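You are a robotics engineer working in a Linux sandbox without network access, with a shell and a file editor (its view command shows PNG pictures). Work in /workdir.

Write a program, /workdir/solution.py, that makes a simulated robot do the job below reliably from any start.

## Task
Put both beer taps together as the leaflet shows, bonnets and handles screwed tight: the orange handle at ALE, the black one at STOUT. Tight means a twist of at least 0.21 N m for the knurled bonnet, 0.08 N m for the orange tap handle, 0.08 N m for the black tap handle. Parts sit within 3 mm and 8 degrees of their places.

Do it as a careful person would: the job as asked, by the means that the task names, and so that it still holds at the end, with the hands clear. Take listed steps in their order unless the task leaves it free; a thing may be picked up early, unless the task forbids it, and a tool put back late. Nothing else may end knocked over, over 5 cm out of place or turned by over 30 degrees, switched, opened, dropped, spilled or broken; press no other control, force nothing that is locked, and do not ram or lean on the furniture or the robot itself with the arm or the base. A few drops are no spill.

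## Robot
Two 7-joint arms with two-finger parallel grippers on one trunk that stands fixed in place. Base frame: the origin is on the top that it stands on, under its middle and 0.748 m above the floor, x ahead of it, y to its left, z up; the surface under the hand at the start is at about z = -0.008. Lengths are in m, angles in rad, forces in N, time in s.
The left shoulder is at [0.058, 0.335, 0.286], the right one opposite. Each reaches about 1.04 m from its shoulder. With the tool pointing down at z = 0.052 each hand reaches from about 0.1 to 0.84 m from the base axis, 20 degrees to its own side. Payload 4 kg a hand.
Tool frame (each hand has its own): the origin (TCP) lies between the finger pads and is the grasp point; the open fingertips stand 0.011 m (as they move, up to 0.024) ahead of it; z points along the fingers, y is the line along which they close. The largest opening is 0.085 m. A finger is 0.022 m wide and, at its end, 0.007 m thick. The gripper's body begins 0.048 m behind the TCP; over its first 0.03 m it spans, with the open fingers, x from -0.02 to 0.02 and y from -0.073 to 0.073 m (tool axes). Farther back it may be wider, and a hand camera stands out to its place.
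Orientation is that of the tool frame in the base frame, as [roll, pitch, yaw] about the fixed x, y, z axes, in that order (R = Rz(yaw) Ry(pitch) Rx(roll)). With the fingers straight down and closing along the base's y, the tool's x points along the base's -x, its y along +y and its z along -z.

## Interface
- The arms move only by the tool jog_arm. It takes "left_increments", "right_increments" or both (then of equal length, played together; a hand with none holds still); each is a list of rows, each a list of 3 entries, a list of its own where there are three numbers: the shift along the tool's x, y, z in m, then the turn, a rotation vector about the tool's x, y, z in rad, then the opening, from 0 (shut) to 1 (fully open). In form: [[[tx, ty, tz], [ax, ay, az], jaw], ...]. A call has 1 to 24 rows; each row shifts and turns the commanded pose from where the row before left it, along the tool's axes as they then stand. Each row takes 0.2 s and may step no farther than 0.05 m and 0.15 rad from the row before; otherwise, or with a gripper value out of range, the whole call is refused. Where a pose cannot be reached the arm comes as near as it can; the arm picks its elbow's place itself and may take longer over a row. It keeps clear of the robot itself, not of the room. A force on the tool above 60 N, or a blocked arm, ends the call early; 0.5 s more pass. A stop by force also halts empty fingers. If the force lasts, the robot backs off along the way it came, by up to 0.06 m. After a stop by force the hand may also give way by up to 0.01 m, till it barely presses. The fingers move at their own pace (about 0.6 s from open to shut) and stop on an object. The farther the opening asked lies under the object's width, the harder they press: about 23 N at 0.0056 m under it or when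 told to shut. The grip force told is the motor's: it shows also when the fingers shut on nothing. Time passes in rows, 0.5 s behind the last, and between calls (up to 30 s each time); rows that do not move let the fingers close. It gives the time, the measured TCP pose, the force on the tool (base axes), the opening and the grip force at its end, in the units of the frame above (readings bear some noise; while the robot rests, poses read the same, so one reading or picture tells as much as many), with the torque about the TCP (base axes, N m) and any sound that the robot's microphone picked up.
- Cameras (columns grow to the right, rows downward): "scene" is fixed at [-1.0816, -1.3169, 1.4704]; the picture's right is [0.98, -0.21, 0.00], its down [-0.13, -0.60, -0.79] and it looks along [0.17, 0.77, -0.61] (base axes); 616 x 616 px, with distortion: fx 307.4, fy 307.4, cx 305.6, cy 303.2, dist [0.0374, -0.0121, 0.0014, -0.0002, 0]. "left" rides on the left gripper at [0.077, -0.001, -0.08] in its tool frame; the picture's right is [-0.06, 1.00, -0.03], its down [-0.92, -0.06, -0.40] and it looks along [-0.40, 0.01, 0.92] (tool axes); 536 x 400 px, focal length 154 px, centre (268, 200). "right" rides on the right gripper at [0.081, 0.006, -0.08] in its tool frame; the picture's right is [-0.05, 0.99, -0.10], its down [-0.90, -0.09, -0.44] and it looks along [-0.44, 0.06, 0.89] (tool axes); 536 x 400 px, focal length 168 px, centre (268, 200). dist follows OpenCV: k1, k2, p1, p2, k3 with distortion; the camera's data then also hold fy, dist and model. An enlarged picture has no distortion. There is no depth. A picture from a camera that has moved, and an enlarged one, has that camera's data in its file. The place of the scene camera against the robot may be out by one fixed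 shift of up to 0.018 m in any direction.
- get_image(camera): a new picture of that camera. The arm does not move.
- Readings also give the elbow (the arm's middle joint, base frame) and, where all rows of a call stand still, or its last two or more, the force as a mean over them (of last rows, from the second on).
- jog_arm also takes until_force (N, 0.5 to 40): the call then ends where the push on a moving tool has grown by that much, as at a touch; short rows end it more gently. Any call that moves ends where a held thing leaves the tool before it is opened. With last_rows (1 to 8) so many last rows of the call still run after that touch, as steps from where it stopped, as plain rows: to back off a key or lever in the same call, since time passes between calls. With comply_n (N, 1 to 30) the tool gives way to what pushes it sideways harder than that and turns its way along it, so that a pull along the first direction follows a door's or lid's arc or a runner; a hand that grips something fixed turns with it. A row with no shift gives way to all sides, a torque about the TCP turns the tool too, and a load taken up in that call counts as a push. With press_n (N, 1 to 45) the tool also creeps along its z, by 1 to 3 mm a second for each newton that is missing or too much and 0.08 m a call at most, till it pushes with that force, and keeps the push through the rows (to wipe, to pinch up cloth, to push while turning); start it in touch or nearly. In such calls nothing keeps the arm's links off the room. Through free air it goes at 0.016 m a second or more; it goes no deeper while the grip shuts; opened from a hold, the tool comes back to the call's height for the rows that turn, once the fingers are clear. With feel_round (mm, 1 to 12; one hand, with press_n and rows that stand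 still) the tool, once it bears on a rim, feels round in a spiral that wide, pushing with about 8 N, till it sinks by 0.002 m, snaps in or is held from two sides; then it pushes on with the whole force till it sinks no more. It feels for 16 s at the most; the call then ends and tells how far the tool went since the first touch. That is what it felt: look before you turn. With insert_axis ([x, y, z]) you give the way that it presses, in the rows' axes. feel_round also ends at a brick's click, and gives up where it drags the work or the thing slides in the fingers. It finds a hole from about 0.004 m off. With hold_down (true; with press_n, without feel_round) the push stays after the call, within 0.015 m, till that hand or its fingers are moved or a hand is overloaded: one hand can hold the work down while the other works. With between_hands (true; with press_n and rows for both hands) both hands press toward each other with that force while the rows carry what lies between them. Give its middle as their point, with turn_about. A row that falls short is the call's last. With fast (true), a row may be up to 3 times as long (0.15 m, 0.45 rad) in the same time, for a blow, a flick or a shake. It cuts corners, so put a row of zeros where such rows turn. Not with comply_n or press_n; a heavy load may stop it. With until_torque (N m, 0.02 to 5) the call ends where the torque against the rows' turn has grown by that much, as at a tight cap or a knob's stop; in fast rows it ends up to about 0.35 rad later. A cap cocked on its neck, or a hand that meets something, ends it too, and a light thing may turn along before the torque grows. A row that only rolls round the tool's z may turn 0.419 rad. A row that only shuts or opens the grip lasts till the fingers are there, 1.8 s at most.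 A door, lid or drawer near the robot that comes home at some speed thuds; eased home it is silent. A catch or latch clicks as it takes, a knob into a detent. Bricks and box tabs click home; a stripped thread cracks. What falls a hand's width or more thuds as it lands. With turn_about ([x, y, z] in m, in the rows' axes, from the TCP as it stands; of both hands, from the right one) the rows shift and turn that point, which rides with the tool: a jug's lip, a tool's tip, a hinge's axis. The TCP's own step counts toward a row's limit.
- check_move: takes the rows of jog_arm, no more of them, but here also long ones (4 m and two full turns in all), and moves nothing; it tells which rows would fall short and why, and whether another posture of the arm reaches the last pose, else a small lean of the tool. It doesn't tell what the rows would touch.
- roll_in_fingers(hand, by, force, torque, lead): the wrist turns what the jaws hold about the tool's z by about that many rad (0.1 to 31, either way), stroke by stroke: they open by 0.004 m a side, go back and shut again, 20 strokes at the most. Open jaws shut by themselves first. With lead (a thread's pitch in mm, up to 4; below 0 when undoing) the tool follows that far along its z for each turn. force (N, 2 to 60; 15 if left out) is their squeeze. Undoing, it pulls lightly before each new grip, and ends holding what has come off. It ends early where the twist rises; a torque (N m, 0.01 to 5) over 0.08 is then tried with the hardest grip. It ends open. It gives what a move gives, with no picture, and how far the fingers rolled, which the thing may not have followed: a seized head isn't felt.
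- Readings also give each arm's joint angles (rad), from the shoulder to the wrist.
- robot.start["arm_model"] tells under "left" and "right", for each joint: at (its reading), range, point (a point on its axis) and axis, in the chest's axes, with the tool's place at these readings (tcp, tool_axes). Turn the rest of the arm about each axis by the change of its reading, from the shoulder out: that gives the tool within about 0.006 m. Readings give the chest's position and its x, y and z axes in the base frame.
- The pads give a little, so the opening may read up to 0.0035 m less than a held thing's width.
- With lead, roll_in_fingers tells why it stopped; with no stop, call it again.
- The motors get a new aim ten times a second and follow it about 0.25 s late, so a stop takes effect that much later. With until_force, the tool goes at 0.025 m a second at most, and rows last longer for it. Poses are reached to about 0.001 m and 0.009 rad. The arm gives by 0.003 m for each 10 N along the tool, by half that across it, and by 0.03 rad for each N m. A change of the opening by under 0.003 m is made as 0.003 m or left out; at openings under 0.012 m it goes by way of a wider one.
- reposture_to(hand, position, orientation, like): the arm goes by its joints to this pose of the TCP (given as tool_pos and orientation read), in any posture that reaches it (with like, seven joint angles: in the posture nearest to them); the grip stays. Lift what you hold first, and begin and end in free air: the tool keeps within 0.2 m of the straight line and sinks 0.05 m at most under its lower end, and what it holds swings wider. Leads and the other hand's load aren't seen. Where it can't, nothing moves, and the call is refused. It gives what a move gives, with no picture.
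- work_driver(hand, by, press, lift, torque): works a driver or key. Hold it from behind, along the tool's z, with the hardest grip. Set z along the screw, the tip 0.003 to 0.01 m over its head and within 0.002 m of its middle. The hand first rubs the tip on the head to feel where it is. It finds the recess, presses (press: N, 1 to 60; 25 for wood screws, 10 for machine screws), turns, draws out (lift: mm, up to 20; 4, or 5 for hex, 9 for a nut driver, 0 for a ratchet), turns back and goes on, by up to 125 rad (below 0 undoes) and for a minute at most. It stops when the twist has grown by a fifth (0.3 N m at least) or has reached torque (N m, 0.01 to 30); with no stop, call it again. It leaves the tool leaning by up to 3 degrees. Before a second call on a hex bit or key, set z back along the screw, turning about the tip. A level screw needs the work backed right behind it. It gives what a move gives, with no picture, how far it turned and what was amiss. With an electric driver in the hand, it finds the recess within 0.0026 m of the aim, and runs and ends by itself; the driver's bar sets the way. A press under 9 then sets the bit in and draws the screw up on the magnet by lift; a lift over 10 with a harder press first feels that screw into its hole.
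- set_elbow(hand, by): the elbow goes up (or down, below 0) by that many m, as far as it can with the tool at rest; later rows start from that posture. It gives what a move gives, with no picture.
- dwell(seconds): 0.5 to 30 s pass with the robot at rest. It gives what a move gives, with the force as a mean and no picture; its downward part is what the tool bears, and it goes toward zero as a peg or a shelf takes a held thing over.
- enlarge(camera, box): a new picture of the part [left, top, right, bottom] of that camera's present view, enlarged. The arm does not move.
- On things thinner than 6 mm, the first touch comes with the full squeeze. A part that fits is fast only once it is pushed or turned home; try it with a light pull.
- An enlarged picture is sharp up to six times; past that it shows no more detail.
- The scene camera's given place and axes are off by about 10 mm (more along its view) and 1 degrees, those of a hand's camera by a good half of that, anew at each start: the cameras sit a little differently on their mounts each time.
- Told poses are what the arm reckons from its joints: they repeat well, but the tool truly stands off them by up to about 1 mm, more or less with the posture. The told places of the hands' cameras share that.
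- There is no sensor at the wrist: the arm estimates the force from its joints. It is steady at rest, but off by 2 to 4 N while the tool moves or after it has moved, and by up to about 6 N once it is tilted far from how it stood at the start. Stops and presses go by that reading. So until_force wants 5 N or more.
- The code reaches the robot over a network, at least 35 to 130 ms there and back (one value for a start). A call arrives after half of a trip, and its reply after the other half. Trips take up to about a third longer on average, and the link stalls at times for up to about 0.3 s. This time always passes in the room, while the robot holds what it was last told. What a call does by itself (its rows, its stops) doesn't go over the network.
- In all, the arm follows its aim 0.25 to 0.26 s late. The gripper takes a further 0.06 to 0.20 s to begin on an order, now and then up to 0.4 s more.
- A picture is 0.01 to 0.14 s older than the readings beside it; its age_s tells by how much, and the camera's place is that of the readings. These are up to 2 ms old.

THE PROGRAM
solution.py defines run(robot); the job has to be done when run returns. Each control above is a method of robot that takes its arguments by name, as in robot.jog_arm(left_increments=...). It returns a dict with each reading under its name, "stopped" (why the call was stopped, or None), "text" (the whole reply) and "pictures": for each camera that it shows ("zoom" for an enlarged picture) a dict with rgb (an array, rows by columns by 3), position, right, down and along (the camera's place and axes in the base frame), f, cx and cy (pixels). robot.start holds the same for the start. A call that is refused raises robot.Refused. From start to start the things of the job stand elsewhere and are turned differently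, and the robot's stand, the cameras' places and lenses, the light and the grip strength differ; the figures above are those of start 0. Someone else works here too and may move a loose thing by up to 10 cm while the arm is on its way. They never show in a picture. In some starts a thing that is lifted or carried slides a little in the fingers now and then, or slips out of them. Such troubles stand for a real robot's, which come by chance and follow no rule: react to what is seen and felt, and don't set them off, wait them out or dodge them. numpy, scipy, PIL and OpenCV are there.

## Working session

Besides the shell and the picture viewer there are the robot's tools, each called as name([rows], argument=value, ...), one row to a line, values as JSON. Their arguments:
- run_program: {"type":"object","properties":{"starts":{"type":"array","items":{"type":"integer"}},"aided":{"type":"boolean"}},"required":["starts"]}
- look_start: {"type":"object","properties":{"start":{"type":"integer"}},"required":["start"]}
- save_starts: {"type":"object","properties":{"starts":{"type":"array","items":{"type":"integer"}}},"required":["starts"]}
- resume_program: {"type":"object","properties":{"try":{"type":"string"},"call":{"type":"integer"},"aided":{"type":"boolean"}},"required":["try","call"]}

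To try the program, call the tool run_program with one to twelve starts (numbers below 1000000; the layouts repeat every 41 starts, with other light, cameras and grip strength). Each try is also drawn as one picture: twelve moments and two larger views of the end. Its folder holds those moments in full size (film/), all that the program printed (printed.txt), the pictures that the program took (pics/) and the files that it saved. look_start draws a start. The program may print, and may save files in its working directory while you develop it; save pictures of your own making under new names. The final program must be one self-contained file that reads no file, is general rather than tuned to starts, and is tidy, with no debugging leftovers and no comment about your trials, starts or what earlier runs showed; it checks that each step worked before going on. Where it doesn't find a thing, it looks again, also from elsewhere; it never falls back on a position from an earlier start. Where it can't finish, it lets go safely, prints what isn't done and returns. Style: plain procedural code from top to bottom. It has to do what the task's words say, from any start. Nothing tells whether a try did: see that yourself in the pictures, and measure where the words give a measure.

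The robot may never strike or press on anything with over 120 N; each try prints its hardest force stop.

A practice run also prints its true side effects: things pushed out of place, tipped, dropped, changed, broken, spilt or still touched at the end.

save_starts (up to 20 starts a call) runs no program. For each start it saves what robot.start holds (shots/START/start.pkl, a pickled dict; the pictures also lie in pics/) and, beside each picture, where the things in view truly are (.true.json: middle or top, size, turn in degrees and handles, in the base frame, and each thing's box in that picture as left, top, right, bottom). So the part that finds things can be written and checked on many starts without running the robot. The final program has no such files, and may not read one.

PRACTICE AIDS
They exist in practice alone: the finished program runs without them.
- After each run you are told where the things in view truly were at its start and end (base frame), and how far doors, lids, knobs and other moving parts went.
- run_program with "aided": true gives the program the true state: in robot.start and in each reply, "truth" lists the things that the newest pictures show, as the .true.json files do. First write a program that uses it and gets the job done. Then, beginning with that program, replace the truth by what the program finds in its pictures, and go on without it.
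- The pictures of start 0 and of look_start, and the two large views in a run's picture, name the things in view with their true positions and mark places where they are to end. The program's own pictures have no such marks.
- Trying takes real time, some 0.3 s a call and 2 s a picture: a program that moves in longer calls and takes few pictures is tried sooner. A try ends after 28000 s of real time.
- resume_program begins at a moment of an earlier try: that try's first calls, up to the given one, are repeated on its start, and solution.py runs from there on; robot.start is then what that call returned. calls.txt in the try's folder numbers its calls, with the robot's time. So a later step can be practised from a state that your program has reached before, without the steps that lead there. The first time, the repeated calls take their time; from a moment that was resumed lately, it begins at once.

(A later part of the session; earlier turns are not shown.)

```bash
cd /workdir && cat src/c_arms.py
```

```text
# ---------------------------------------------------------------- the arms

UPPER_ARM, FOREARM, WRIST_TO_TCP = 0.4208, 0.3143, 0.3095


def shoulder(hand):
    return np.array([0.06, 0.33 * SIDE[hand], 0.2858])


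def posture(hand, place, axes):
    """Joint angles and elbow with which an arm reaches tool poses, elbow up.

    The angles are those of the left arm; the right one's rolling joints read negated.
    """
    pointing = axes[..., 2]
    span = place - WRIST_TO_TCP * pointing - shoulder(hand)
    far = np.clip(length(span), 0.12, UPPER_ARM + FOREARM - 1e-6)
    out = unit(span * [1, 1, 0])
    lean = angle(span, Z) - np.arccos((UPPER_ARM ** 2 + far ** 2 - FOREARM ** 2) / (2 * UPPER_ARM * far))
    upper = np.sin(lean)[..., None] * out + np.cos(lean)[..., None] * Z
    fore = unit(span - UPPER_ARM * upper)
    hinge = unit(np.cross(fore, pointing))
    joints = [-np.arctan2(out[..., 1], out[..., 0]), lean, 0 * lean, angle(upper, fore),
              angle_about(fore, np.cross(Z, out), hinge), angle(fore, pointing),
              angle_about(pointing, hinge, -axes[..., 1])]
    return np.stack(joints, axis=-1), shoulder(hand) + UPPER_ARM * upper


def slack(hand, place, axes):
    """How far, in rad, the arm stays from its nearest joint stop at tool poses."""
    joints = posture(hand, place, axes)[0]
    low = np.array([-2.4, -1.5, -1.0, 0.25, -2.6, 0.12, -3.1])
    high = np.array([2.4, 2.1, 1.0, 2.53, 2.6, 2.02, 3.1])
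    return np.minimum(joints - low, high - joints).min(axis=-1)


def rolled(hand, place, pointing, roll):
    """Tool axes that point as asked, with the last joint at this roll."""
    sideways = unit(np.cross(pointing, [0.6, 0.0, 0.8]))
    axes = np.stack([np.cross(sideways, pointing), sideways, pointing], axis=-1)
    missing = roll - posture(hand, place, axes)[0][..., 6]
    return axes @ turn(missing[..., None] * Z)


def tool_pose(job, arm):
    return (np.array(job.reading[arm.hand + "_tool_pos"]),
            Rotation.from_euler("xyz", job.reading[arm.hand + "_orientation"]).as_matrix())


def finger_gap(job, arm):
    return job.reading[arm.hand + "_finger_gap"]


def wrist_roll(job, arm):
    return SIDE[arm.hand] * job.reading[arm.hand + "_joint angles"][6]


def carried(job, arm):
    """The part in a hand, with its pose in the base frame."""
    return Record(**{**vars(arm.load), "pose": compose(tool_pose(job, arm), arm.load.pose)})


def arm_solids(job, arm):
    pose = tool_pose(job, arm)
    elbow = np.array(job.reading[arm.hand + "_elbow"])
    wrist = pose[0] - WRIST_TO_TCP * pose[1][:, 2]
    links = [rod(BASE, a, b + 0.05 * unit(b - a), 0.055, 1)
             for a, b in ((shoulder(arm.hand), elbow), (elbow, wrist))]
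    return links + hand_solids(pose, finger_gap(job, arm))


def scenery(job, but=None):
    things = [thing for thing in job.things if thing is not but]
    return job.fixed + [solid for thing in things for solid in solids_of(thing)]


def obstacles(job, arm, but=None):
    return scenery(job, but) + job.keep_out + arm_solids(job, job.arms[OTHER[arm.hand]])


def clearance(hand, solids, places, axes, gap, load=None):
    """Least distance from the hand, its load and the forearm to the solids, for each pose."""
    balls = hand_balls(gap)
    if load:
        radius = max(r for r, _ in SECTION[load.kind]) * load.size
        reach = max(HALF_HEIGHT[load.kind] * load.size - radius, 0)
        along = np.linspace(-reach, reach, 7)[:, None] * load.pose[1][:, 2]
        radius = min(radius, HALF_HEIGHT[load.kind] * load.size)
        balls = np.vstack([balls, np.column_stack([load.pose[0] + along, np.full(7, radius)])])
    points = places[:, None] + balls[:, :3] @ axes.transpose(0, 2, 1)
    wrists = (places - WRIST_TO_TCP * axes[..., 2])[:, None]
    elbows = posture(hand, places, axes)[1][:, None]
    forearms = wrists + np.linspace(0.15, 1, 6)[:, None] * (elbows - wrists)
    return np.minimum((distance(solids, points) - balls[:, 3]).min(axis=1),
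                      distance(solids, forearms).min(axis=1) - 0.055)


def stacked(poses):
    return np.array([pose[0] for pose in poses]), np.array([pose[1] for pose in poses])


def straight(start, goal, step=0.045):
    """Poses, a row apart, on the straight way from one pose to another."""
    twist = turn_between(start[1], goal[1])
    count = int(max(length(goal[0] - start[0]) / step, length(twist) / 0.14)) + 1
    return [(start[0] + t * (goal[0] - start[0]), start[1] @ turn(t * twist))
            for t in np.arange(1, count + 1) / count]


def rows_for(arm, poses):
    opening = float(np.clip(arm.gap / WIDEST, 0, 1))
    return [[(a[1].T @ (b[0] - a[0])).tolist(), turn_between(a[1], b[1]).tolist(), opening]
            for a, b in zip([arm.aim] + poses, poses)]


def catch_up(job, arm):
    """Takes the hand's measured pose as its aim, after the robot has steered by itself."""
    place, axes = tool_pose(job, arm)
    arm.aim = place, axes if length(turn_between(axes, arm.aim[1])) > 0.012 else arm.aim[1]


def jog(job, arm, poses, **options):
    """Takes a hand through poses that lie a row apart. Tells why it stopped early, if it did."""
    for first in range(0, len(poses), 24):
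        some = poses[first:first + 24]
        job.reading = job.robot.jog_arm(**{arm.hand + "_increments": rows_for(arm, some)}, **options)
        arm.aim, reached = some[-1], tool_pose(job, arm)
        short = (length(reached[0] - arm.aim[0]) > 8 * MM
                 or length(turn_between(reached[1], arm.aim[1])) > 0.05)
        if short or job.reading["stopped"] or "press_n" in options:
            catch_up(job, arm)
        if job.reading["stopped"] or (short and "press_n" not in options):
            return job.reading["stopped"] or "fell short"
    return None


def move(job, arm, goal, step=0.045, **options):
    return jog(job, arm, straight(arm.aim, goal, step) + [goal], **options)


def settle(job, arm, goal, **options):
    """Eases a hand to a pose in free air and takes out what the arm misses it by."""
    for _ in range(4):
        catch_up(job, arm)
        stop = move(job, arm, goal, 0.008, **options)
        if stop or length(tool_pose(job, arm)[0] - goal[0]) < 0.55 * MM:
            break
    return stop


def set_gap(job, arm, gap):
    arm.gap = gap
    jog(job, arm, [arm.aim] * 2)


def crossing(job, arm, start, goal, curved):
    """Poses from one pose to another on which the wrist never rolls through its stop."""
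    t = np.linspace(0, 1, 400)[:, None]
    places = start[0] + t * (goal[0] - start[0])
    if curved:
        out = (places - shoulder(arm.hand)) * [1, 1, 0]
        radius = length(out[0]) + t * (length(out[-1]) - length(out[0]))
        places += unit(out) * (radius + curved * np.sin(np.pi * t)) - out
    first, last = (posture(arm.hand, *pose)[0][6] for pose in (start, goal))
    first += 2 * np.pi * round((wrist_roll(job, arm) - first) / (2 * np.pi))
    pointing = unit(start[1][:, 2] + t * (goal[1][:, 2] - start[1][:, 2]))
    axes = rolled(arm.hand, places, pointing, first + t[:, 0] * (last - first))
    twists = Rotation.from_matrix(axes[:-1].transpose(0, 2, 1) @ axes[1:]).magnitude()
    rows = np.maximum(length(np.diff(places, axis=0)) / 0.04, twists / 0.12)
    if rows.max() > 0.24:
        return None
    total = np.cumsum(rows)
    marks = np.linspace(0, total[-1], int(total[-1]) + 2)[1:-1]
    return [(places[k], axes[k]) for k in np.searchsorted(total, marks)] + [goal]


def routes(job, arm, goal):
    """Ways to a pose, up, across and down, that clear everything; the lowest first."""
    solids = obstacles(job, arm)
    gap = max(arm.gap, finger_gap(job, arm))

    def room(poses):
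        return clearance(arm.hand, solids, *stacked(poses), gap, arm.load).min()

    tight = min(room([arm.aim, goal]) - 1.5 * MM, 5 * MM)
    lowest = min(arm.aim[0][2], goal[0][2])
    for height in [lowest] + [h for h in np.arange(0.12, 0.5, 0.05) if h > lowest]:
        up, over = (shifted(pose, max(height - pose[0][2], 0) * Z) for pose in (arm.aim, goal))
        rise, fall = straight(arm.aim, up, 0.01), straight(over, goal, 0.01)
        if room(rise + fall) < tight:
            continue
        for curved in (0, 0.001, 0.08):
            across = crossing(job, arm, up, over, curved)
            if not across or posture(arm.hand, *stacked(across))[0][:, 3].max() > 2.52:
                continue
            between = [pose for a, b in zip([up] + across, across) for pose in straight(a, b, 0.012)]
            if room(between) > 12 * MM:
                yield straight(arm.aim, up) + across + straight(over, goal)


def can_follow(job, arm, poses):
    every = -(-len(poses) // 22)
    rows = rows_for(arm, poses[:-2][::every] + poses[-2:])
    try:
        return "fall short" not in job.robot.check_move(**{arm.hand + "_increments": rows})["text"]
    except job.robot.Refused:
        return False


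def travel(job, arm, goal, onward=()):
    """Takes a hand to a pose by a clear way, if the poses onward are in reach too."""
    for _, poses in zip(range(3), routes(job, arm, goal)):
        if can_follow(job, arm, poses + list(onward)):
            return not jog(job, arm, poses + [goal] * 2)
    return False


def reposture(job, arm, pose):
    """Goes to a pose by the joints, into the posture with the elbow up."""
    like = posture(arm.hand, *pose)[0] * np.resize([SIDE[arm.hand], 1], 7)
    try:
        job.reading = job.robot.reposture_to(
            hand=arm.hand, position=pose[0].tolist(), like=like.tolist(),
            orientation=Rotation.from_matrix(pose[1]).as_euler("xyz").tolist())
    except job.robot.Refused:
        return travel(job, arm, pose)
    arm.aim = tool_pose(job, arm)
    return not job.reading["stopped"]


def ready_pose(arm):
    place = np.array([0.33, 0.22 * SIDE[arm.hand], 0.39])
    return place, rolled(arm.hand, place, -Z, 0.0)


def park(job, arm):
    """Lifts an arm high over its own column, out of the other's way."""
    if not arm.parked:
        travel(job, arm, ready_pose(arm))
        place = np.array([0.31, 0.33 * SIDE[arm.hand], 0.7])
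        arm.parked = reposture(job, arm, (place, rolled(arm.hand, place, unit(X - Z), 0.0)))


def wake(job, arm):
    if arm.parked:
        arm.parked = not reposture(job, arm, ready_pose(arm))


def use(job, arm):
    park(job, job.arms[OTHER[arm.hand]])
    wake(job, arm)
```

```bash
cd /workdir && cat src/d_vision.py src/e_look.py
```

```text
# ---------------------------------------------------------------- fitting outlines

def camera_pose(picture):
    return picture["position"], np.column_stack([picture[k] for k in ("right", "down", "along")])


def make_view(picture, lens, blockers):
    """A picture, the tool pose it was taken from, and the solids in its way."""
    image = cv2.GaussianBlur(np.sqrt(picture["rgb"].astype(np.float32) + 8), (0, 0), 0.7)
    view = Record(rgb=picture["rgb"], f=picture["f"], lens=lens, blockers=blockers,
                  centre=np.array([picture["cx"], picture["cy"]]) - 0.5,
                  tool=compose(camera_pose(picture), invert(lens.told)), image=image)
    view.grain = float(np.median(length(cv2.Sobel(image, -1, 1, 0, scale=0.125)))) + 0.01
    return view


def eye_of(view):
    return compose(view.tool, view.lens.pose)


def project(view, points):
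    eye, axes = eye_of(view)
    local = (points - eye) @ axes
    return local[..., :2] / np.maximum(local[..., 2:], MM) * view.f + view.centre


def in_picture(view, pixels, border=2):
    height, width = view.image.shape[:2]
    u, v = pixels[..., 0], pixels[..., 1]
    return (u > border) & (v > border) & (u < width - 1 - border) & (v < height - 1 - border)


def sample(image, pixels):
    pixels = np.clip(pixels, -1, 9999).astype(np.float32)
    return cv2.remap(image, pixels, None, cv2.INTER_LINEAR, borderMode=cv2.BORDER_REPLICATE)


def edges_near(view, thing, reach, solids):
    """Looks for edges across a thing's outline, up to reach m to each side of it."""
    eye = eye_of(view)[0]
    place, axes = thing.pose
    points, tangents = outline(thing.kind, axes.T @ (eye - place) / thing.size)
    points, tangents = place + points @ axes.T * thing.size, tangents @ axes.T
    pixels = project(view, points)
    seen = in_picture(view, pixels)
    if seen.sum() >= 8:
        seen[seen] = ~hidden(solids + view.blockers, eye, points[seen])
    if seen.sum() < 8:
        return None
    points, pixels = points[seen], pixels[seen]
    along = unit(project(view, points + 1e-5 * tangents[seen]) - pixels)
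    across = along[:, ::-1] * [1, -1]
    span = int(np.clip(reach * view.f / length(place - eye), 2, 60)) + 2
    steps = np.arange(-span, span + 0.25, 0.5)
    line = pixels[:, None] + steps[:, None] * across[:, None]
    before, on, after = (sample(view.image, line + k * along[:, None]) for k in (-1.5, 0, 1.5))
    profile = (before + on + after) / 3
    rise = length(profile[:, 2:] - profile[:, :-2])
    slant = length(after - before)[:, 2:-2] / 3
    left, peak, right = rise[:, :-2], rise[:, 1:-1], rise[:, 2:]
    strength = peak ** 2 / (peak ** 2 + 8 * slant ** 2 + (2 * view.grain) ** 2)
    strength *= (peak > left) & (peak >= right) & (peak > 0.35 * cv2.dilate(peak, np.ones((1, 13))))
    if thing.kind == "label":
        strength *= np.sum(profile[:, 3:-1] - profile[:, 1:-3], axis=2) < 0
    offset = steps[2:-2] + 0.25 * (right - left) / np.maximum(2 * peak - left - right, 1e-6)
    best = np.argsort(-strength, axis=1)[:, :5]
    return Record(view=view, points=points, pixels=pixels, across=across, share=seen.mean(),
                  offset=np.take_along_axis(offset, best, 1), seen=seen,
                  strength=np.take_along_axis(strength, best, 1),
                  zoom=view.f / length(place - eye))


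def pull(edges, spread):
    """How far, in pixels, and how firmly the edges draw each outline point."""
    spread = max(spread * edges.zoom, 0.7)
    weight = edges.strength ** 2 * np.exp(-0.5 * np.minimum(edges.offset / spread, 30) ** 2)
    offset = np.sum(weight * edges.offset, axis=1) / (weight.sum(axis=1) + 1e-9)
    return offset, weight.max(axis=1)


def pixel_slope(edges):
    """Pixels across the outline for each m that its points move."""
    eye, axes = eye_of(edges.view)
    local = (edges.points - eye) @ axes
    depth = local[:, 2:]
    lean = np.sum(edges.across * local[:, :2], axis=1, keepdims=True) / depth
    return np.hstack([edges.across, -lean]) * (edges.view.f / depth) @ axes.T


def fit(thing, views, reach, freedom, solids=()):
    """Moves a thing's outline onto the edges in the views and gives the fitted copy.

    freedom tells how far its place (3), turn (3) and size (1) may be out, in base
    axes. The copy's score tells what share of its outline lies on an edge.
    """
    thing = Record(**vars(thing))
    freedom = np.array(freedom) + 1e-9
    total = np.zeros(7)
    spreads = [reach * 0.6 ** k for k in range(1, 12) if reach * 0.6 ** k > 0.15 * MM]
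    for spread in spreads[:1] + spreads + [0.15 * MM] * 2:
        found = [edges_near(view, thing, 2.5 * spread, list(solids)) for view in views]
        found = [edges for edges in found if edges]
        views = [edges.view for edges in found]
        normal, drive = np.diag(freedom ** -2), -total / freedom ** 2
        for edges in found:
            offset, weight = pull(edges, spread)
            slope, arm = pixel_slope(edges), edges.points - thing.pose[0]
            rows = np.column_stack([slope, np.cross(arm, slope), np.sum(arm * slope, axis=1)])
            weight = weight / max(spread * edges.zoom, 0.7) ** 2
            normal += rows.T @ (rows * weight[:, None])
            drive += rows.T @ (weight * offset)
        step = np.linalg.solve(normal, drive)
        total += step
        thing.pose = thing.pose[0] + step[:3], turn(step[3:6]) @ thing.pose[1]
        thing.size *= 1 + step[6]
    thing.seen = sum(edges.share for edges in found)
    thing.score = sum(np.sqrt(pull(edges, 0.25 * MM)[1]).mean() * edges.share
                      for edges in found) / (thing.seen + 0.1)
    return thing


def best_of(things):
    return max(things, key=lambda thing: thing.score)


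def calibrate(lens, sightings):
    """Corrects a camera's place on its hand from (view, label fitted in it) pairs.

    Gives the label as that hand sees it.
    """
    first = sightings[0][1]
    marks = np.array([(x, y, 0) for x in (-12, 12) for y in (-90, -20, 20, 90)])
    seen = [project(view, label.pose[0] + marks @ label.pose[1].T * label.size)
            for view, label in sightings]
    doubt = np.array([5 * MM] * 3 + [0.01] * 3 + [0.02] * 3 + [0.1, 0.05])

    def apply(unknown):
        change = unknown * doubt
        lens.pose = compose(lens.told, (change[:3], turn(change[3:6])))
        heading = np.arctan2(first.pose[1][1, 0], first.pose[1][0, 0]) + change[9]
        return Record(kind="label", pose=(first.pose[0] + change[6:9], turn(heading * Z)),
                      size=first.size * (1 + change[10]))

    def misfit(unknown):
        label = apply(unknown)
        points = label.pose[0] + marks @ label.pose[1].T * label.size
        gaps = [(project(view, points) - pixels).ravel() / view.f / 0.002
                for (view, _), pixels in zip(sightings, seen)]
        return np.concatenate(gaps + [0.3 * unknown])

    best = least_squares(misfit, np.zeros(11), loss="soft_l1")
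    best = least_squares(misfit, best.x, loss="cauchy")
    label = apply(best.x)
    label.misfit = np.percentile(np.abs(best.fun), 75)
    return label


# ---------------------------------------------------------------- taking pictures

def view_of(job, arm, picture):
    fingers = finger_boxes(finger_gap(job, arm)) + HAND_BOXES[:1]
    blockers = [box(tool_pose(job, arm), *corners) for corners in fingers]
    return make_view(picture, arm.lens, blockers + arm_solids(job, job.arms[OTHER[arm.hand]]))


def snap(job, arm):
    return view_of(job, arm, job.robot.get_image(camera=arm.hand)["pictures"][arm.hand])


def snap_window(job, arm, middle, share):
    """An enlarged view of this share of the picture's width, about a pixel."""
    half = arm.lens.frame * share / 2
    middle = np.clip(middle, half, arm.lens.frame - half)
    window = [int(round(edge)) for edge in (*(middle - half), *(middle + half))]
    return view_of(job, arm, job.robot.enlarge(camera=arm.hand, box=window)["pictures"]["zoom"])


def whole_view(arm, pose):
    return Record(tool=pose, lens=arm.lens, f=arm.lens.f, centre=arm.lens.frame / 2)


def snap_at(job, arm, thing, margin=0.01):
    """An enlarged view of where a thing is thought to be."""
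    view = whole_view(arm, tool_pose(job, arm))
    place, axes = thing.pose
    points = outline(thing.kind, axes.T @ (eye_of(view)[0] - place) / thing.size)[0]
    points = place + points @ axes.T * thing.size
    pixels = project(view, (points[:, None] + margin * np.array([X, -X, Y, -Y])).reshape(-1, 3))
    share = np.clip((np.ptp(pixels, axis=0) / arm.lens.frame).max(), 1 / 6, 0.9)
    return snap_window(job, arm, (pixels.min(axis=0) + pixels.max(axis=0)) / 2, share)


def snap_around(job, arm, place):
    """Four enlarged views that meet at a place."""
    middle = project(whole_view(arm, tool_pose(job, arm)), place)
    return [snap_window(job, arm, middle + 0.155 * arm.lens.frame * (u, v), 1 / 3)
            for u in (-1, 1) for v in (-1, 1)]


def go_look(job, arm, target, far, steep, roll=None, after=(), thing=None):
    """Takes a camera to about this far from a target, with a free line of sight.

    It looks about steep rad off the vertical, and from another side than the views after
    which it comes.
    """
    out = unit((target - shoulder(arm.hand)) * [1, 1, 0])
    sights = np.array([Z] + [turn(bearing * Z) @ turn(slope * Y) @ Z for slope in (0.2, 0.4, 0.6, 0.8)
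                             for bearing in np.arange(12) * np.pi / 6])
    turns = np.array([turn(lean * np.cross(Z, out)) @ turn(yaw * Z) @ DOWN
                      for lean in (0, -0.35, 0.35, 0.7) for yaw in np.arange(18) * np.pi / 9])
    sight, axes = np.tile(sights, (len(turns), 1)), np.repeat(turns, len(sights), axis=0)
    ray = np.einsum("ni,nij->nj", -sight, axes)
    usable = (ray[:, 0] > -0.4) & (ray[:, 0] < 0.15) & (np.abs(ray[:, 1]) < 0.45)
    rim, others = target + circle(0.012, 0, 6)[0], scenery(job, thing)
    blocked = np.tile([hidden(others, target + far * s, rim).mean() for s in sights], len(turns))
    solids = obstacles(job, arm)
    for extra in (0, 0.07, 0.16):
        places = target + (far + extra) * sight - axes @ arm.lens.pose[0]
        rolls = posture(arm.hand, places, axes)[0][:, 6]
        cost = 4 * np.abs(angle(sight, Z) - steep) + 3 * angle(axes[..., 2], -Z) + 12 * blocked
        cost += length(places - arm.aim[0])
        cost += 0.3 * np.abs(rolls - wrist_roll(job, arm)) if roll is None else 3 * np.abs(rolls - roll)
        for view in after:
            cost += 8 * np.maximum(0.7 - angle(sight, eye_of(view)[0] - target), 0)
        order = np.flatnonzero(usable & (slack(arm.hand, places, axes) > 0.1))
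        order = order[np.argsort(cost[order])][:200]
        order = order[clearance(arm.hand, solids, places[order], axes[order], arm.gap, arm.load) > 0.018]
        if any(travel(job, arm, (places[k], axes[k])) for k in order[:30:6]):
            return True
    return False
```

```bash
cd /workdir && cat src/f_find.py src/g_scene.py src/y_job.py dev/spy.py dev/e8.py dev/off.py dev/build.sh
```

```text
# ---------------------------------------------------------------- searching

PLAN = 768


def plan_of(views):
    """The edges in views from one eye, laid on the table at 1 mm a cell.

    Each cell holds its edge's doubled direction as a complex number no longer than 1.
    """
    eye = eye_of(views[0])[0]
    ticks = (np.arange(PLAN) - (PLAN - 1) / 2) * MM
    points = eye * [1, 1, 0] + ticks[None, :, None] * X + ticks[:, None, None] * Y
    field = np.zeros((PLAN, PLAN), np.complex64)
    for view in views:
        pixels = project(view, points)
        image, inside = sample(view.image, pixels), in_picture(view, pixels, 1)
        rise = cv2.Sobel(image, -1, 1, 0, scale=0.125) + 1j * cv2.Sobel(image, -1, 0, 1, scale=0.125)
        rise = np.sum(rise[inside] ** 2, axis=1)
        field[inside] = rise / (np.abs(rise) + (3 * view.grain) ** 2)
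    return Record(eye=eye, field=field, views=views)


def matches(plan, thing, headings, cell, count):
    """The best places and headings for a thing's outline in a plan, at the thing's height."""
    cells = PLAN // cell
    field = fft2(plan.field.reshape(cells, cell, cells, cell).mean(axis=(1, 3)))
    waves = np.fft.fftfreq(cells).astype(np.float32)
    field *= np.exp(-8 * (waves ** 2 + waves[:, None] ** 2))
    place, axes = thing.pose
    points, tangents = (part @ axes.T for part in outline(thing.kind, axes.T @ [1, 2, 2000]))
    height = place[2] + np.median(points[:, 2]) * thing.size
    grown = plan.eye[2] / (plan.eye[2] - height)
    points, tangents = points @ [1, 1j, 0] * thing.size * grown / MM / cell, tangents @ [1, 1j, 0]
    best, best_heading = np.zeros((2, cells, cells), np.float32)
    for heading in headings:
        spots, stamp = points * np.exp(1j * heading), np.zeros((cells, cells), np.complex64)
        np.add.at(stamp, (np.rint(spots.imag).astype(int), np.rint(spots.real).astype(int)),
                  -(tangents * np.exp(1j * heading)) ** 2 / len(points))
        score = ifft2(field * np.conj(fft2(stamp))).real
        best_heading[score > best] = heading
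        best = np.maximum(best, score)
    rows, columns = np.nonzero((best > 0) & (best == cv2.dilate(best, np.ones((9, 9)))))
    found = []
    for k in np.argsort(-best[rows, columns])[:count]:
        aside = (np.array([columns[k], rows[k]]) - (cells - 1) / 2) * cell * MM / grown
        pose = (np.array([*(plan.eye[:2] + aside), place[2]]),
                turn(best_heading[rows[k], columns[k]] * Z) @ axes)
        found.append(Record(kind=thing.kind, size=thing.size, pose=pose, eye=plan.eye,
                            score=best[rows[k], columns[k]]))
    return found


# ---------------------------------------------------------------- getting to know the bench

def find_label(views):
    """The label, if it shows, with its x axis toward the stand's back plate."""
    label = Record(kind="label", size=MM, pose=BASE)
    guesses = matches(plan_of(views), label, np.arange(0, np.pi, 0.04), 3, 6)
    label = best_of([fit(guess, views, 0.008, [0.01, 0.01, 0, 0, 0, 0.1, 0.06]) for guess in guesses])
    if label.score < 0.66 or label.seen < 0.7:
        return None
    stands = [Record(kind="stand", size=label.size, pose=(label.pose[0], label.pose[1] @ turn(half * Z)))
              for half in (0, np.pi)]
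    stand = best_of([fit(stand, views, 0.006, [0.003, 0.003, 0.003, 0, 0, 0.01, 0.01]) for stand in stands])
    return Record(kind="label", size=label.size, pose=(label.pose[0], stand.pose[1]))


def find_leaflet(stand, views):
    """The leaflet: a light sheet that leans somewhere behind the stand."""
    points = outline("leaflet", Z)[0][::5] * MM
    inward = 0.03 * unit(points.mean(axis=0) - points)
    ahead, aside = np.meshgrid(np.arange(0.15, 0.55, 0.0125), np.arange(-0.4, 0.4, 0.02))
    places = stand.pose[0] + (ahead.reshape(-1, 1) * X + aside.reshape(-1, 1) * Y
                              - PLATE * MM * Z) @ stand.pose[1].T
    guesses = []
    for heading in np.arange(-0.6, 0.61, 0.06):
        axes, score = stand.pose[1] @ turn(heading * Z), 0
        for view in views:
            pixels = [project(view, places[:, None] + (points + way) @ axes.T) for way in (inward, -inward)]
            inner, outer = (sample(view.image, some).min(axis=2) for some in pixels)
            shows = in_picture(view, pixels[0]) & in_picture(view, pixels[1])
            score += np.mean(np.tanh((inner - outer - 1) / 2) * shows, axis=1)
        guesses.append(Record(kind="leaflet", size=MM, pose=(places[score.argmax()], axes), score=score.max()))
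    guesses.sort(key=lambda guess: -guess.score)
    return best_of([fit(guess, views, 0.03, [0.02, 0.02, 0, 0, 0, 0.1, 0.06]) for guess in guesses[:4]])


def calibrate_camera(job, arm, label):
    """Looks at the label with the wrist rolled five ways, to learn how the camera sits."""
    views = []
    for _ in range(3):
        rolls = np.linspace(2.4, -2.4, 5) * np.copysign(1, wrist_roll(job, arm))
        for roll, steep in zip(rolls, (0.2, 0.6, 0.3, 0.6, 0.2)):
            if go_look(job, arm, label.pose[0], 0.24 / np.cos(steep), steep, roll, views[-2:]):
                views.append(snap_at(job, arm, label, 0.025))
        seen = label
        for reach in (0.014, 0.004):
            rough = [fit(seen, [view], reach, [0.01, 0.01, 0.01, 0, 0, 0.1, 0]) for view in views]
            sightings = [(view, fit(guess, [view], 0.002, [0.01, 0.01, 0.01, 0.02, 0.02, 0.1, 0]))
                         for view, guess in zip(views, rough)]
            sightings = [(view, found) for view, found in sightings if found.score > 0.6]
            if len(sightings) > 1:
                seen = calibrate(arm.lens, sightings)
        if len(sightings) > 3 and seen.misfit < 1:
            return seen
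    return None


# ---------------------------------------------------------------- the job

def new_job(robot):
    job = Record(robot=robot, reading=robot.start, arms={}, things=[], keep_out=[],
                 fixed=list(ROBOT_BODY), taps=[])
    for hand in HANDS:
        arm = job.arms[hand] = Record(hand=hand, gap=WIDEST, load=None, parked=False)
        arm.aim = tool_pose(job, arm)
        picture = robot.start["pictures"][hand]
        told = compose(invert(arm.aim), camera_pose(picture))
        arm.lens = Record(told=told, pose=told, f=picture["f"],
                          frame=np.array(picture["rgb"].shape[1::-1], float))
    return job




# ================= development harness
import pickle, time, traceback, sys
np.set_printoptions(precision=4, suppress=True, linewidth=200)
SPY = Record(calls=0, file=None, truth={}, views=[], job=None, t0=time.process_time(), clock=0)
def log(*a):
    if SPY.file is None: SPY.file = open('log.txt', 'w')
    SPY.file.write('[%d %.0f cpu%.0f] ' % (SPY.calls, SPY.clock, time.process_time() - SPY.t0) + ' '.join(str(x) for x in a) + '\n'); SPY.file.flush()
class Spy:
    def __init__(s, robot): s.r = robot; s.start = robot.start; s.Refused = robot.Refused
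    def __getattr__(s, name):
        def call(**kw):
            SPY.calls += 1
            short = {k: (len(v) if 'increments' in k else np.round(v, 3).tolist() if isinstance(v, (list, float)) else v) for k, v in kw.items()}
            try: r = getattr(s.r, name)(**kw)
            except s.Refused as e:
                log('  REFUSED', name, short, e); raise
            SPY.clock = r.get('clock', SPY.clock)
            if 'truth' in r: SPY.last_truth = r['truth']
            if name == 'check_move':
                if 'fall short' in r['text']: log('  check', r['text'][:260].replace('\n', ' '))
            elif name not in ('enlarge', 'get_image'):
                h = kw.get('hand') or ('left' if 'left_increments' in kw else 'right')
                extra = [l for l in r['text'].split('\n') if l and not l.startswith(('left_', 'right_', 'chest', 'clock'))]
                log('  .', name, short, 'p', r[h + '_tool_pos'], 'F', r[h + '_wrist_force'], 'M', r[h + '_moment'], 'gap', r[h + '_finger_gap'], r[h + '_gripper_force'], '|', ' '.join(extra)[:400])
            return r
        return call
_make_view = make_view
def make_view(picture, lens, blockers):
    v = _make_view(picture, lens, blockers); v.call = SPY.calls
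    SPY.views.append(dict(call=SPY.calls, f=v.f, centre=v.centre, tool=v.tool, lens=lens, blockers=blockers, truth=getattr(SPY, 'last_truth', None)))
    return v
def checkpoint(job, name=''):
    def strip(x, memo):
        if id(x) in memo: return memo[id(x)]
        if isinstance(x, Record):
            y = memo[id(x)] = Record()
            for k, v in vars(x).items():
                if k not in ('robot', 'image', 'rgb'): setattr(y, k, strip(v, memo))
            return y
        if isinstance(x, (list, tuple)): return type(x)(strip(v, memo) for v in x)
        if isinstance(x, dict): return {k: strip(v, memo) for k, v in x.items()}
        return x
    pickle.dump(strip(job, {}), open('state%d.pkl' % SPY.calls, 'wb')); log('CHECKPOINT', SPY.calls, name)
def show(t):
    a = t.pose[1]
    return '%s p %s z %s yaw %.1f size %.3f score %.2f seen %.1f' % (t.kind, (t.pose[0] * 1000).round(1), a[:, 2].round(3), np.degrees(np.arctan2(a[1, 0], a[0, 0])), t.size * 1000, getattr(t, 'score', 0), getattr(t, 'seen', 0))
def truths(*names):
    return [(t['name'], t['centre'], t.get('yaw'), t.get('tilt')) for t in getattr(SPY, 'last_truth', []) if any(n in t['name'] for n in names)]
def run(robot):
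    robot = Spy(robot)
    try:
        if 'STATE' in globals():
            import base64
            job = pickle.loads(base64.b64decode(STATE)); job.robot = robot; SPY.calls = STATE_CALL
        else:
            job = new_job(robot)
        SPY.job = job
        test(job)
    except Exception:
        log(traceback.format_exc()); print(traceback.format_exc())
    pickle.dump(SPY.views, open('views.pkl', 'wb'))
    if SPY.job: checkpoint(SPY.job, 'end')
def test(job):
    left, right = job.arms.values()
    wides = [view_of(job, arm, job.robot.start['pictures'][arm.hand]) for arm in (left, right)]
    job.start_views = SPY.views[:]; SPY.views.clear()
    job.keep_out = [box(BASE, (-300, -900, -60), (1000, 900, 300)), box(BASE, (600, -900, 0), (900, 900, 900))]
    for arm in (left, right):
        move(job, arm, shifted(arm.aim, max(0.39 - arm.aim[0][2], 0) * Z))
    use(job, left)
    log('parked', right.parked, travel(job, left, ready_pose(left)), reposture(job, left, ready_pose(left)))
    job.stations = []
    for x, y in ((0.2, 0), (0.4, 0.1), (0.17, 0.17), (0.17, -0.17)):
        place = np.array([x, y, 0])
        if go_look(job, left, place, 0.44, 0, roll=2.2):
            wides.append(snap(job, left))
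            views = snap_around(job, left, place); job.stations.append([v.call for v in views])
            label = find_label(views)
            if label: break
    log(show(label), len(job.stations))
    stand = Record(kind='stand', pose=label.pose, size=label.size)
    leaflet = find_leaflet(stand, wides); log(show(leaflet), [(t['centre'], t['yaw'] + 90, t['size'][0] / .426) for t in job.robot.start['truth'] if 'leaflet' in t['name']])
    job.things += [stand, leaflet]
    job.keep_out = [box(BASE, (-300, -900, -60), (1000, 900, 120))]
    job.labels = []; job.necks = []
    for arm in (left, right):
        use(job, arm)
        label = calibrate_camera(job, arm, label); job.labels.append(label)
        log(show(label), label.misfit, compose(invert(arm.lens.told), arm.lens.pose)[0] * 1000)
        stand.pose, stand.size = label.pose, label.size
        spots = sorted([compose(stand.pose, (np.array([x, y, 0]), np.eye(3)))[0] for x in (-0.02, 0.2) for y in (-0.32, 0, 0.32)], key=lambda p: -p[1])
        for place in (spots[:3][::-1] if arm is left else spots[3:]):
            ok = go_look(job, arm, place, 0.41, 0)
            log('station', place, ok, compose(arm.aim, arm.lens.pose)[0], arm.aim[1][:, 2])
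            if ok:
                views = snap_around(job, arm, place); job.stations.append([v.call for v in views])
        neck = Record(kind='neck', pose=compose(stand.pose, (NECKS[int(arm is right)] * stand.size, np.eye(3))), size=stand.size)
        views = []
        for k in range(2):
            ok = go_look(job, arm, neck.pose[0], 0.19, 0.6, after=views)
            views.append(snap_at(job, arm, neck))
        neck = fit(neck, views, 0.003, [.003, .003, .003, 0, 0, 0, 0]); job.necks.append(neck)
        log(ok, show(neck), compose(invert(stand.pose), neck.pose)[0] / stand.size)
import glob,pickle,time,sys,os,json
for f in sorted(glob.glob('/workdir/src/*.py')): exec(compile(open(f).read(),f,'exec'))
np.set_printoptions(precision=4,suppress=True,linewidth=170)
def load(run):
    d=pickle.load(open(f'{run}/data.pkl','rb'))
    files=[f for f in sorted(glob.glob(f'{run}/pics/*.png')) if '/000_' not in f]
    assert len(files)==len(d['pics'])
    lens={};views=[]
    for f,c in zip(files,d['pics']):
        c['rgb']=cv2.imread(f)[...,::-1].copy();h=c['hand']
        if h not in lens:
            t=compose(invert((c['p'],c['R'])),(c['position'],np.column_stack([c[k] for k in('right','down','along')])))
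            lens[h]=Record(told=t,pose=t)
        v=make_view(c,lens[h],[]);v.tag=c['tag'];v.hand=h;views.append(v)
    return d,lens,views
def draw(view,things,half=None,out=260,solids=[],dots=True):
    P=[]
    for t in things:
        e=edges_near(view,t,0.001,solids)
        if e: P.append(np.c_[e.pixels,pull(e,0.25*MM)[1]])
    if not P: return None
    P=np.vstack(P);c=(P[:,:2].min(0)+P[:,:2].max(0))/2
    half=half or np.ptp(P[:,:2],axis=0).max()*0.65+6
    k=out/2/half
    im=cv2.warpAffine(view.rgb[...,::-1],np.array([[k,0,out/2-k*c[0]],[0,k,out/2-k*c[1]]]),(out,out),flags=cv2.INTER_CUBIC)
    im=(255*(im/255.)**0.7).astype(np.uint8)
    if dots:
      for u,v,w in P:
        x,y=int(round(out/2+k*(u-c[0]))),int(round(out/2+k*(v-c[1])))
        if 0<=x<out-1 and 0<=y<out-1: im[y:y+2,x:x+2]=(255,255,0) if w>0.25 else (255,0,255)
    return im
def mosaic(ims,cols,name='v.png'):
    ims=[i for i in ims if i is not None]
    while len(ims)%cols: ims.append(0*ims[0])
    cv2.imwrite('/workdir/'+name,np.vstack([np.hstack(ims[i:i+cols]) for i in range(0,len(ims),cols)]))
def calib_all(d,lens,views):
    L,a=d['label'];out={}
    for h in HANDS:
        V=[v for v in views if v.hand==h and v.tag=='calib']
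        t=Record(kind='label',pose=(L,turn(Z*a)),size=MM)
        for it in range(2):
            S=[]
            for v in V:
                u=fit(t,[v],0.012 if it==0 else 0.003,[.01,.01,.01,0,0,.1,0])
                u=fit(u,[v],0.002,[.01,.01,.01,0.02,0.02,.1,0]);S.append((v,u))
            t=calibrate(lens[h],S)
        out[h]=t
    return out
def plane(v,o,ex,ey,x0,x1,y0,y1,res,grid=5):
    "picture of the plane o+x*ex+y*ey (mm), y up"
    xs=np.arange(x0,x1,res);ys=np.arange(y1,y0,-res)
    P=o+(xs[None,:,None]*ex+ys[:,None,None]*ey)*MM
    im=cv2.remap(v.rgb[...,::-1],project(v,P).astype(np.float32),None,cv2.INTER_CUBIC)
    im=(255*(im/255.)**0.6).astype(np.uint8)
    if grid:
      for x in range(int(np.ceil(x0/grid))*grid,int(x1),grid):
        for y in range(int(np.ceil(y0/grid))*grid,int(y1),grid):
            p=(int(round((x-x0)/res)),int(round((y1-y)/res)))
            cv2.circle(im,p,1,(255,255,0),-1)
            if x-grid<x0 and y%(2*grid)==0: cv2.putText(im,str(y),p,0,.35,(255,255,0))
            if y-grid<y0 and x%(2*grid)==0: cv2.putText(im,str(x),p,0,.35,(255,255,0))
    return im
def rundir(n):
    n=str(n)
    return glob.glob(f'/workdir/runs/{n}' if '_' in n else f'/workdir/runs/{int(n):03d}_*')[0]
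class Views:
    def __init__(s,n):
        s.d=rundir(n);s.V=pickle.load(open(s.d+'/views.pkl','rb'))
        s.files=sorted([f for f in glob.glob(s.d+'/pics/*.png') if '/000_' not in f],key=lambda f:int(os.path.basename(f).split('_')[0]))[-len(s.V):]
        s.calls=[v['call'] for v in s.V]
    def __len__(s): return len(s.V)
    def __getitem__(s,i):
        d=s.V[i];rgb=cv2.imread(s.files[i])[...,::-1].copy();eye=compose(d['tool'],d['lens'].told)
        v=make_view(dict(rgb=rgb,f=d['f'],cx=d['centre'][0]+.5,cy=d['centre'][1]+.5,position=eye[0],right=eye[1][:,0],down=eye[1][:,1],along=eye[1][:,2]),d['lens'],d['blockers'])
        v.call=d['call'];v.truth=d.get('truth');return v
    def at(s,c): return s[s.calls.index(c)]
def state(n,c=None):
    fs=glob.glob(rundir(n)+'/state*.pkl')
    f=max(fs,key=lambda f:int(f.split('state')[-1][:-4])) if c is None else rundir(n)+f'/state{c}.pkl'
    return pickle.load(open(f,'rb'))
def show(t):
    a = t.pose[1]
    return '%s p %s z %s yaw %.1f size %.3f score %.2f seen %.1f' % (t.kind, (t.pose[0] * 1000).round(1), a[:, 2].round(3), np.degrees(np.arctan2(a[1, 0], a[0, 0])), t.size * 1000, getattr(t, 'score', 0), getattr(t, 'seen', 0))
def truth(s):
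    T={}
    for f in glob.glob(f'/workdir/shots/{s}/pics/*.true.json'):
        j=json.load(open(f));j=j if isinstance(j,list) else j.get('things',j)
        for t in j: T[(t['name'],tuple(t['centre']))]=t
    return list(T.values())
#!/bin/sh
# sh dev/build.sh [dev files...] -> solution.py
cd /workdir
cat src/*.py "$@" > solution.py
python3 -c "import ast;ast.parse(open('/workdir/solution.py').read())" && wc -l solution.py
```

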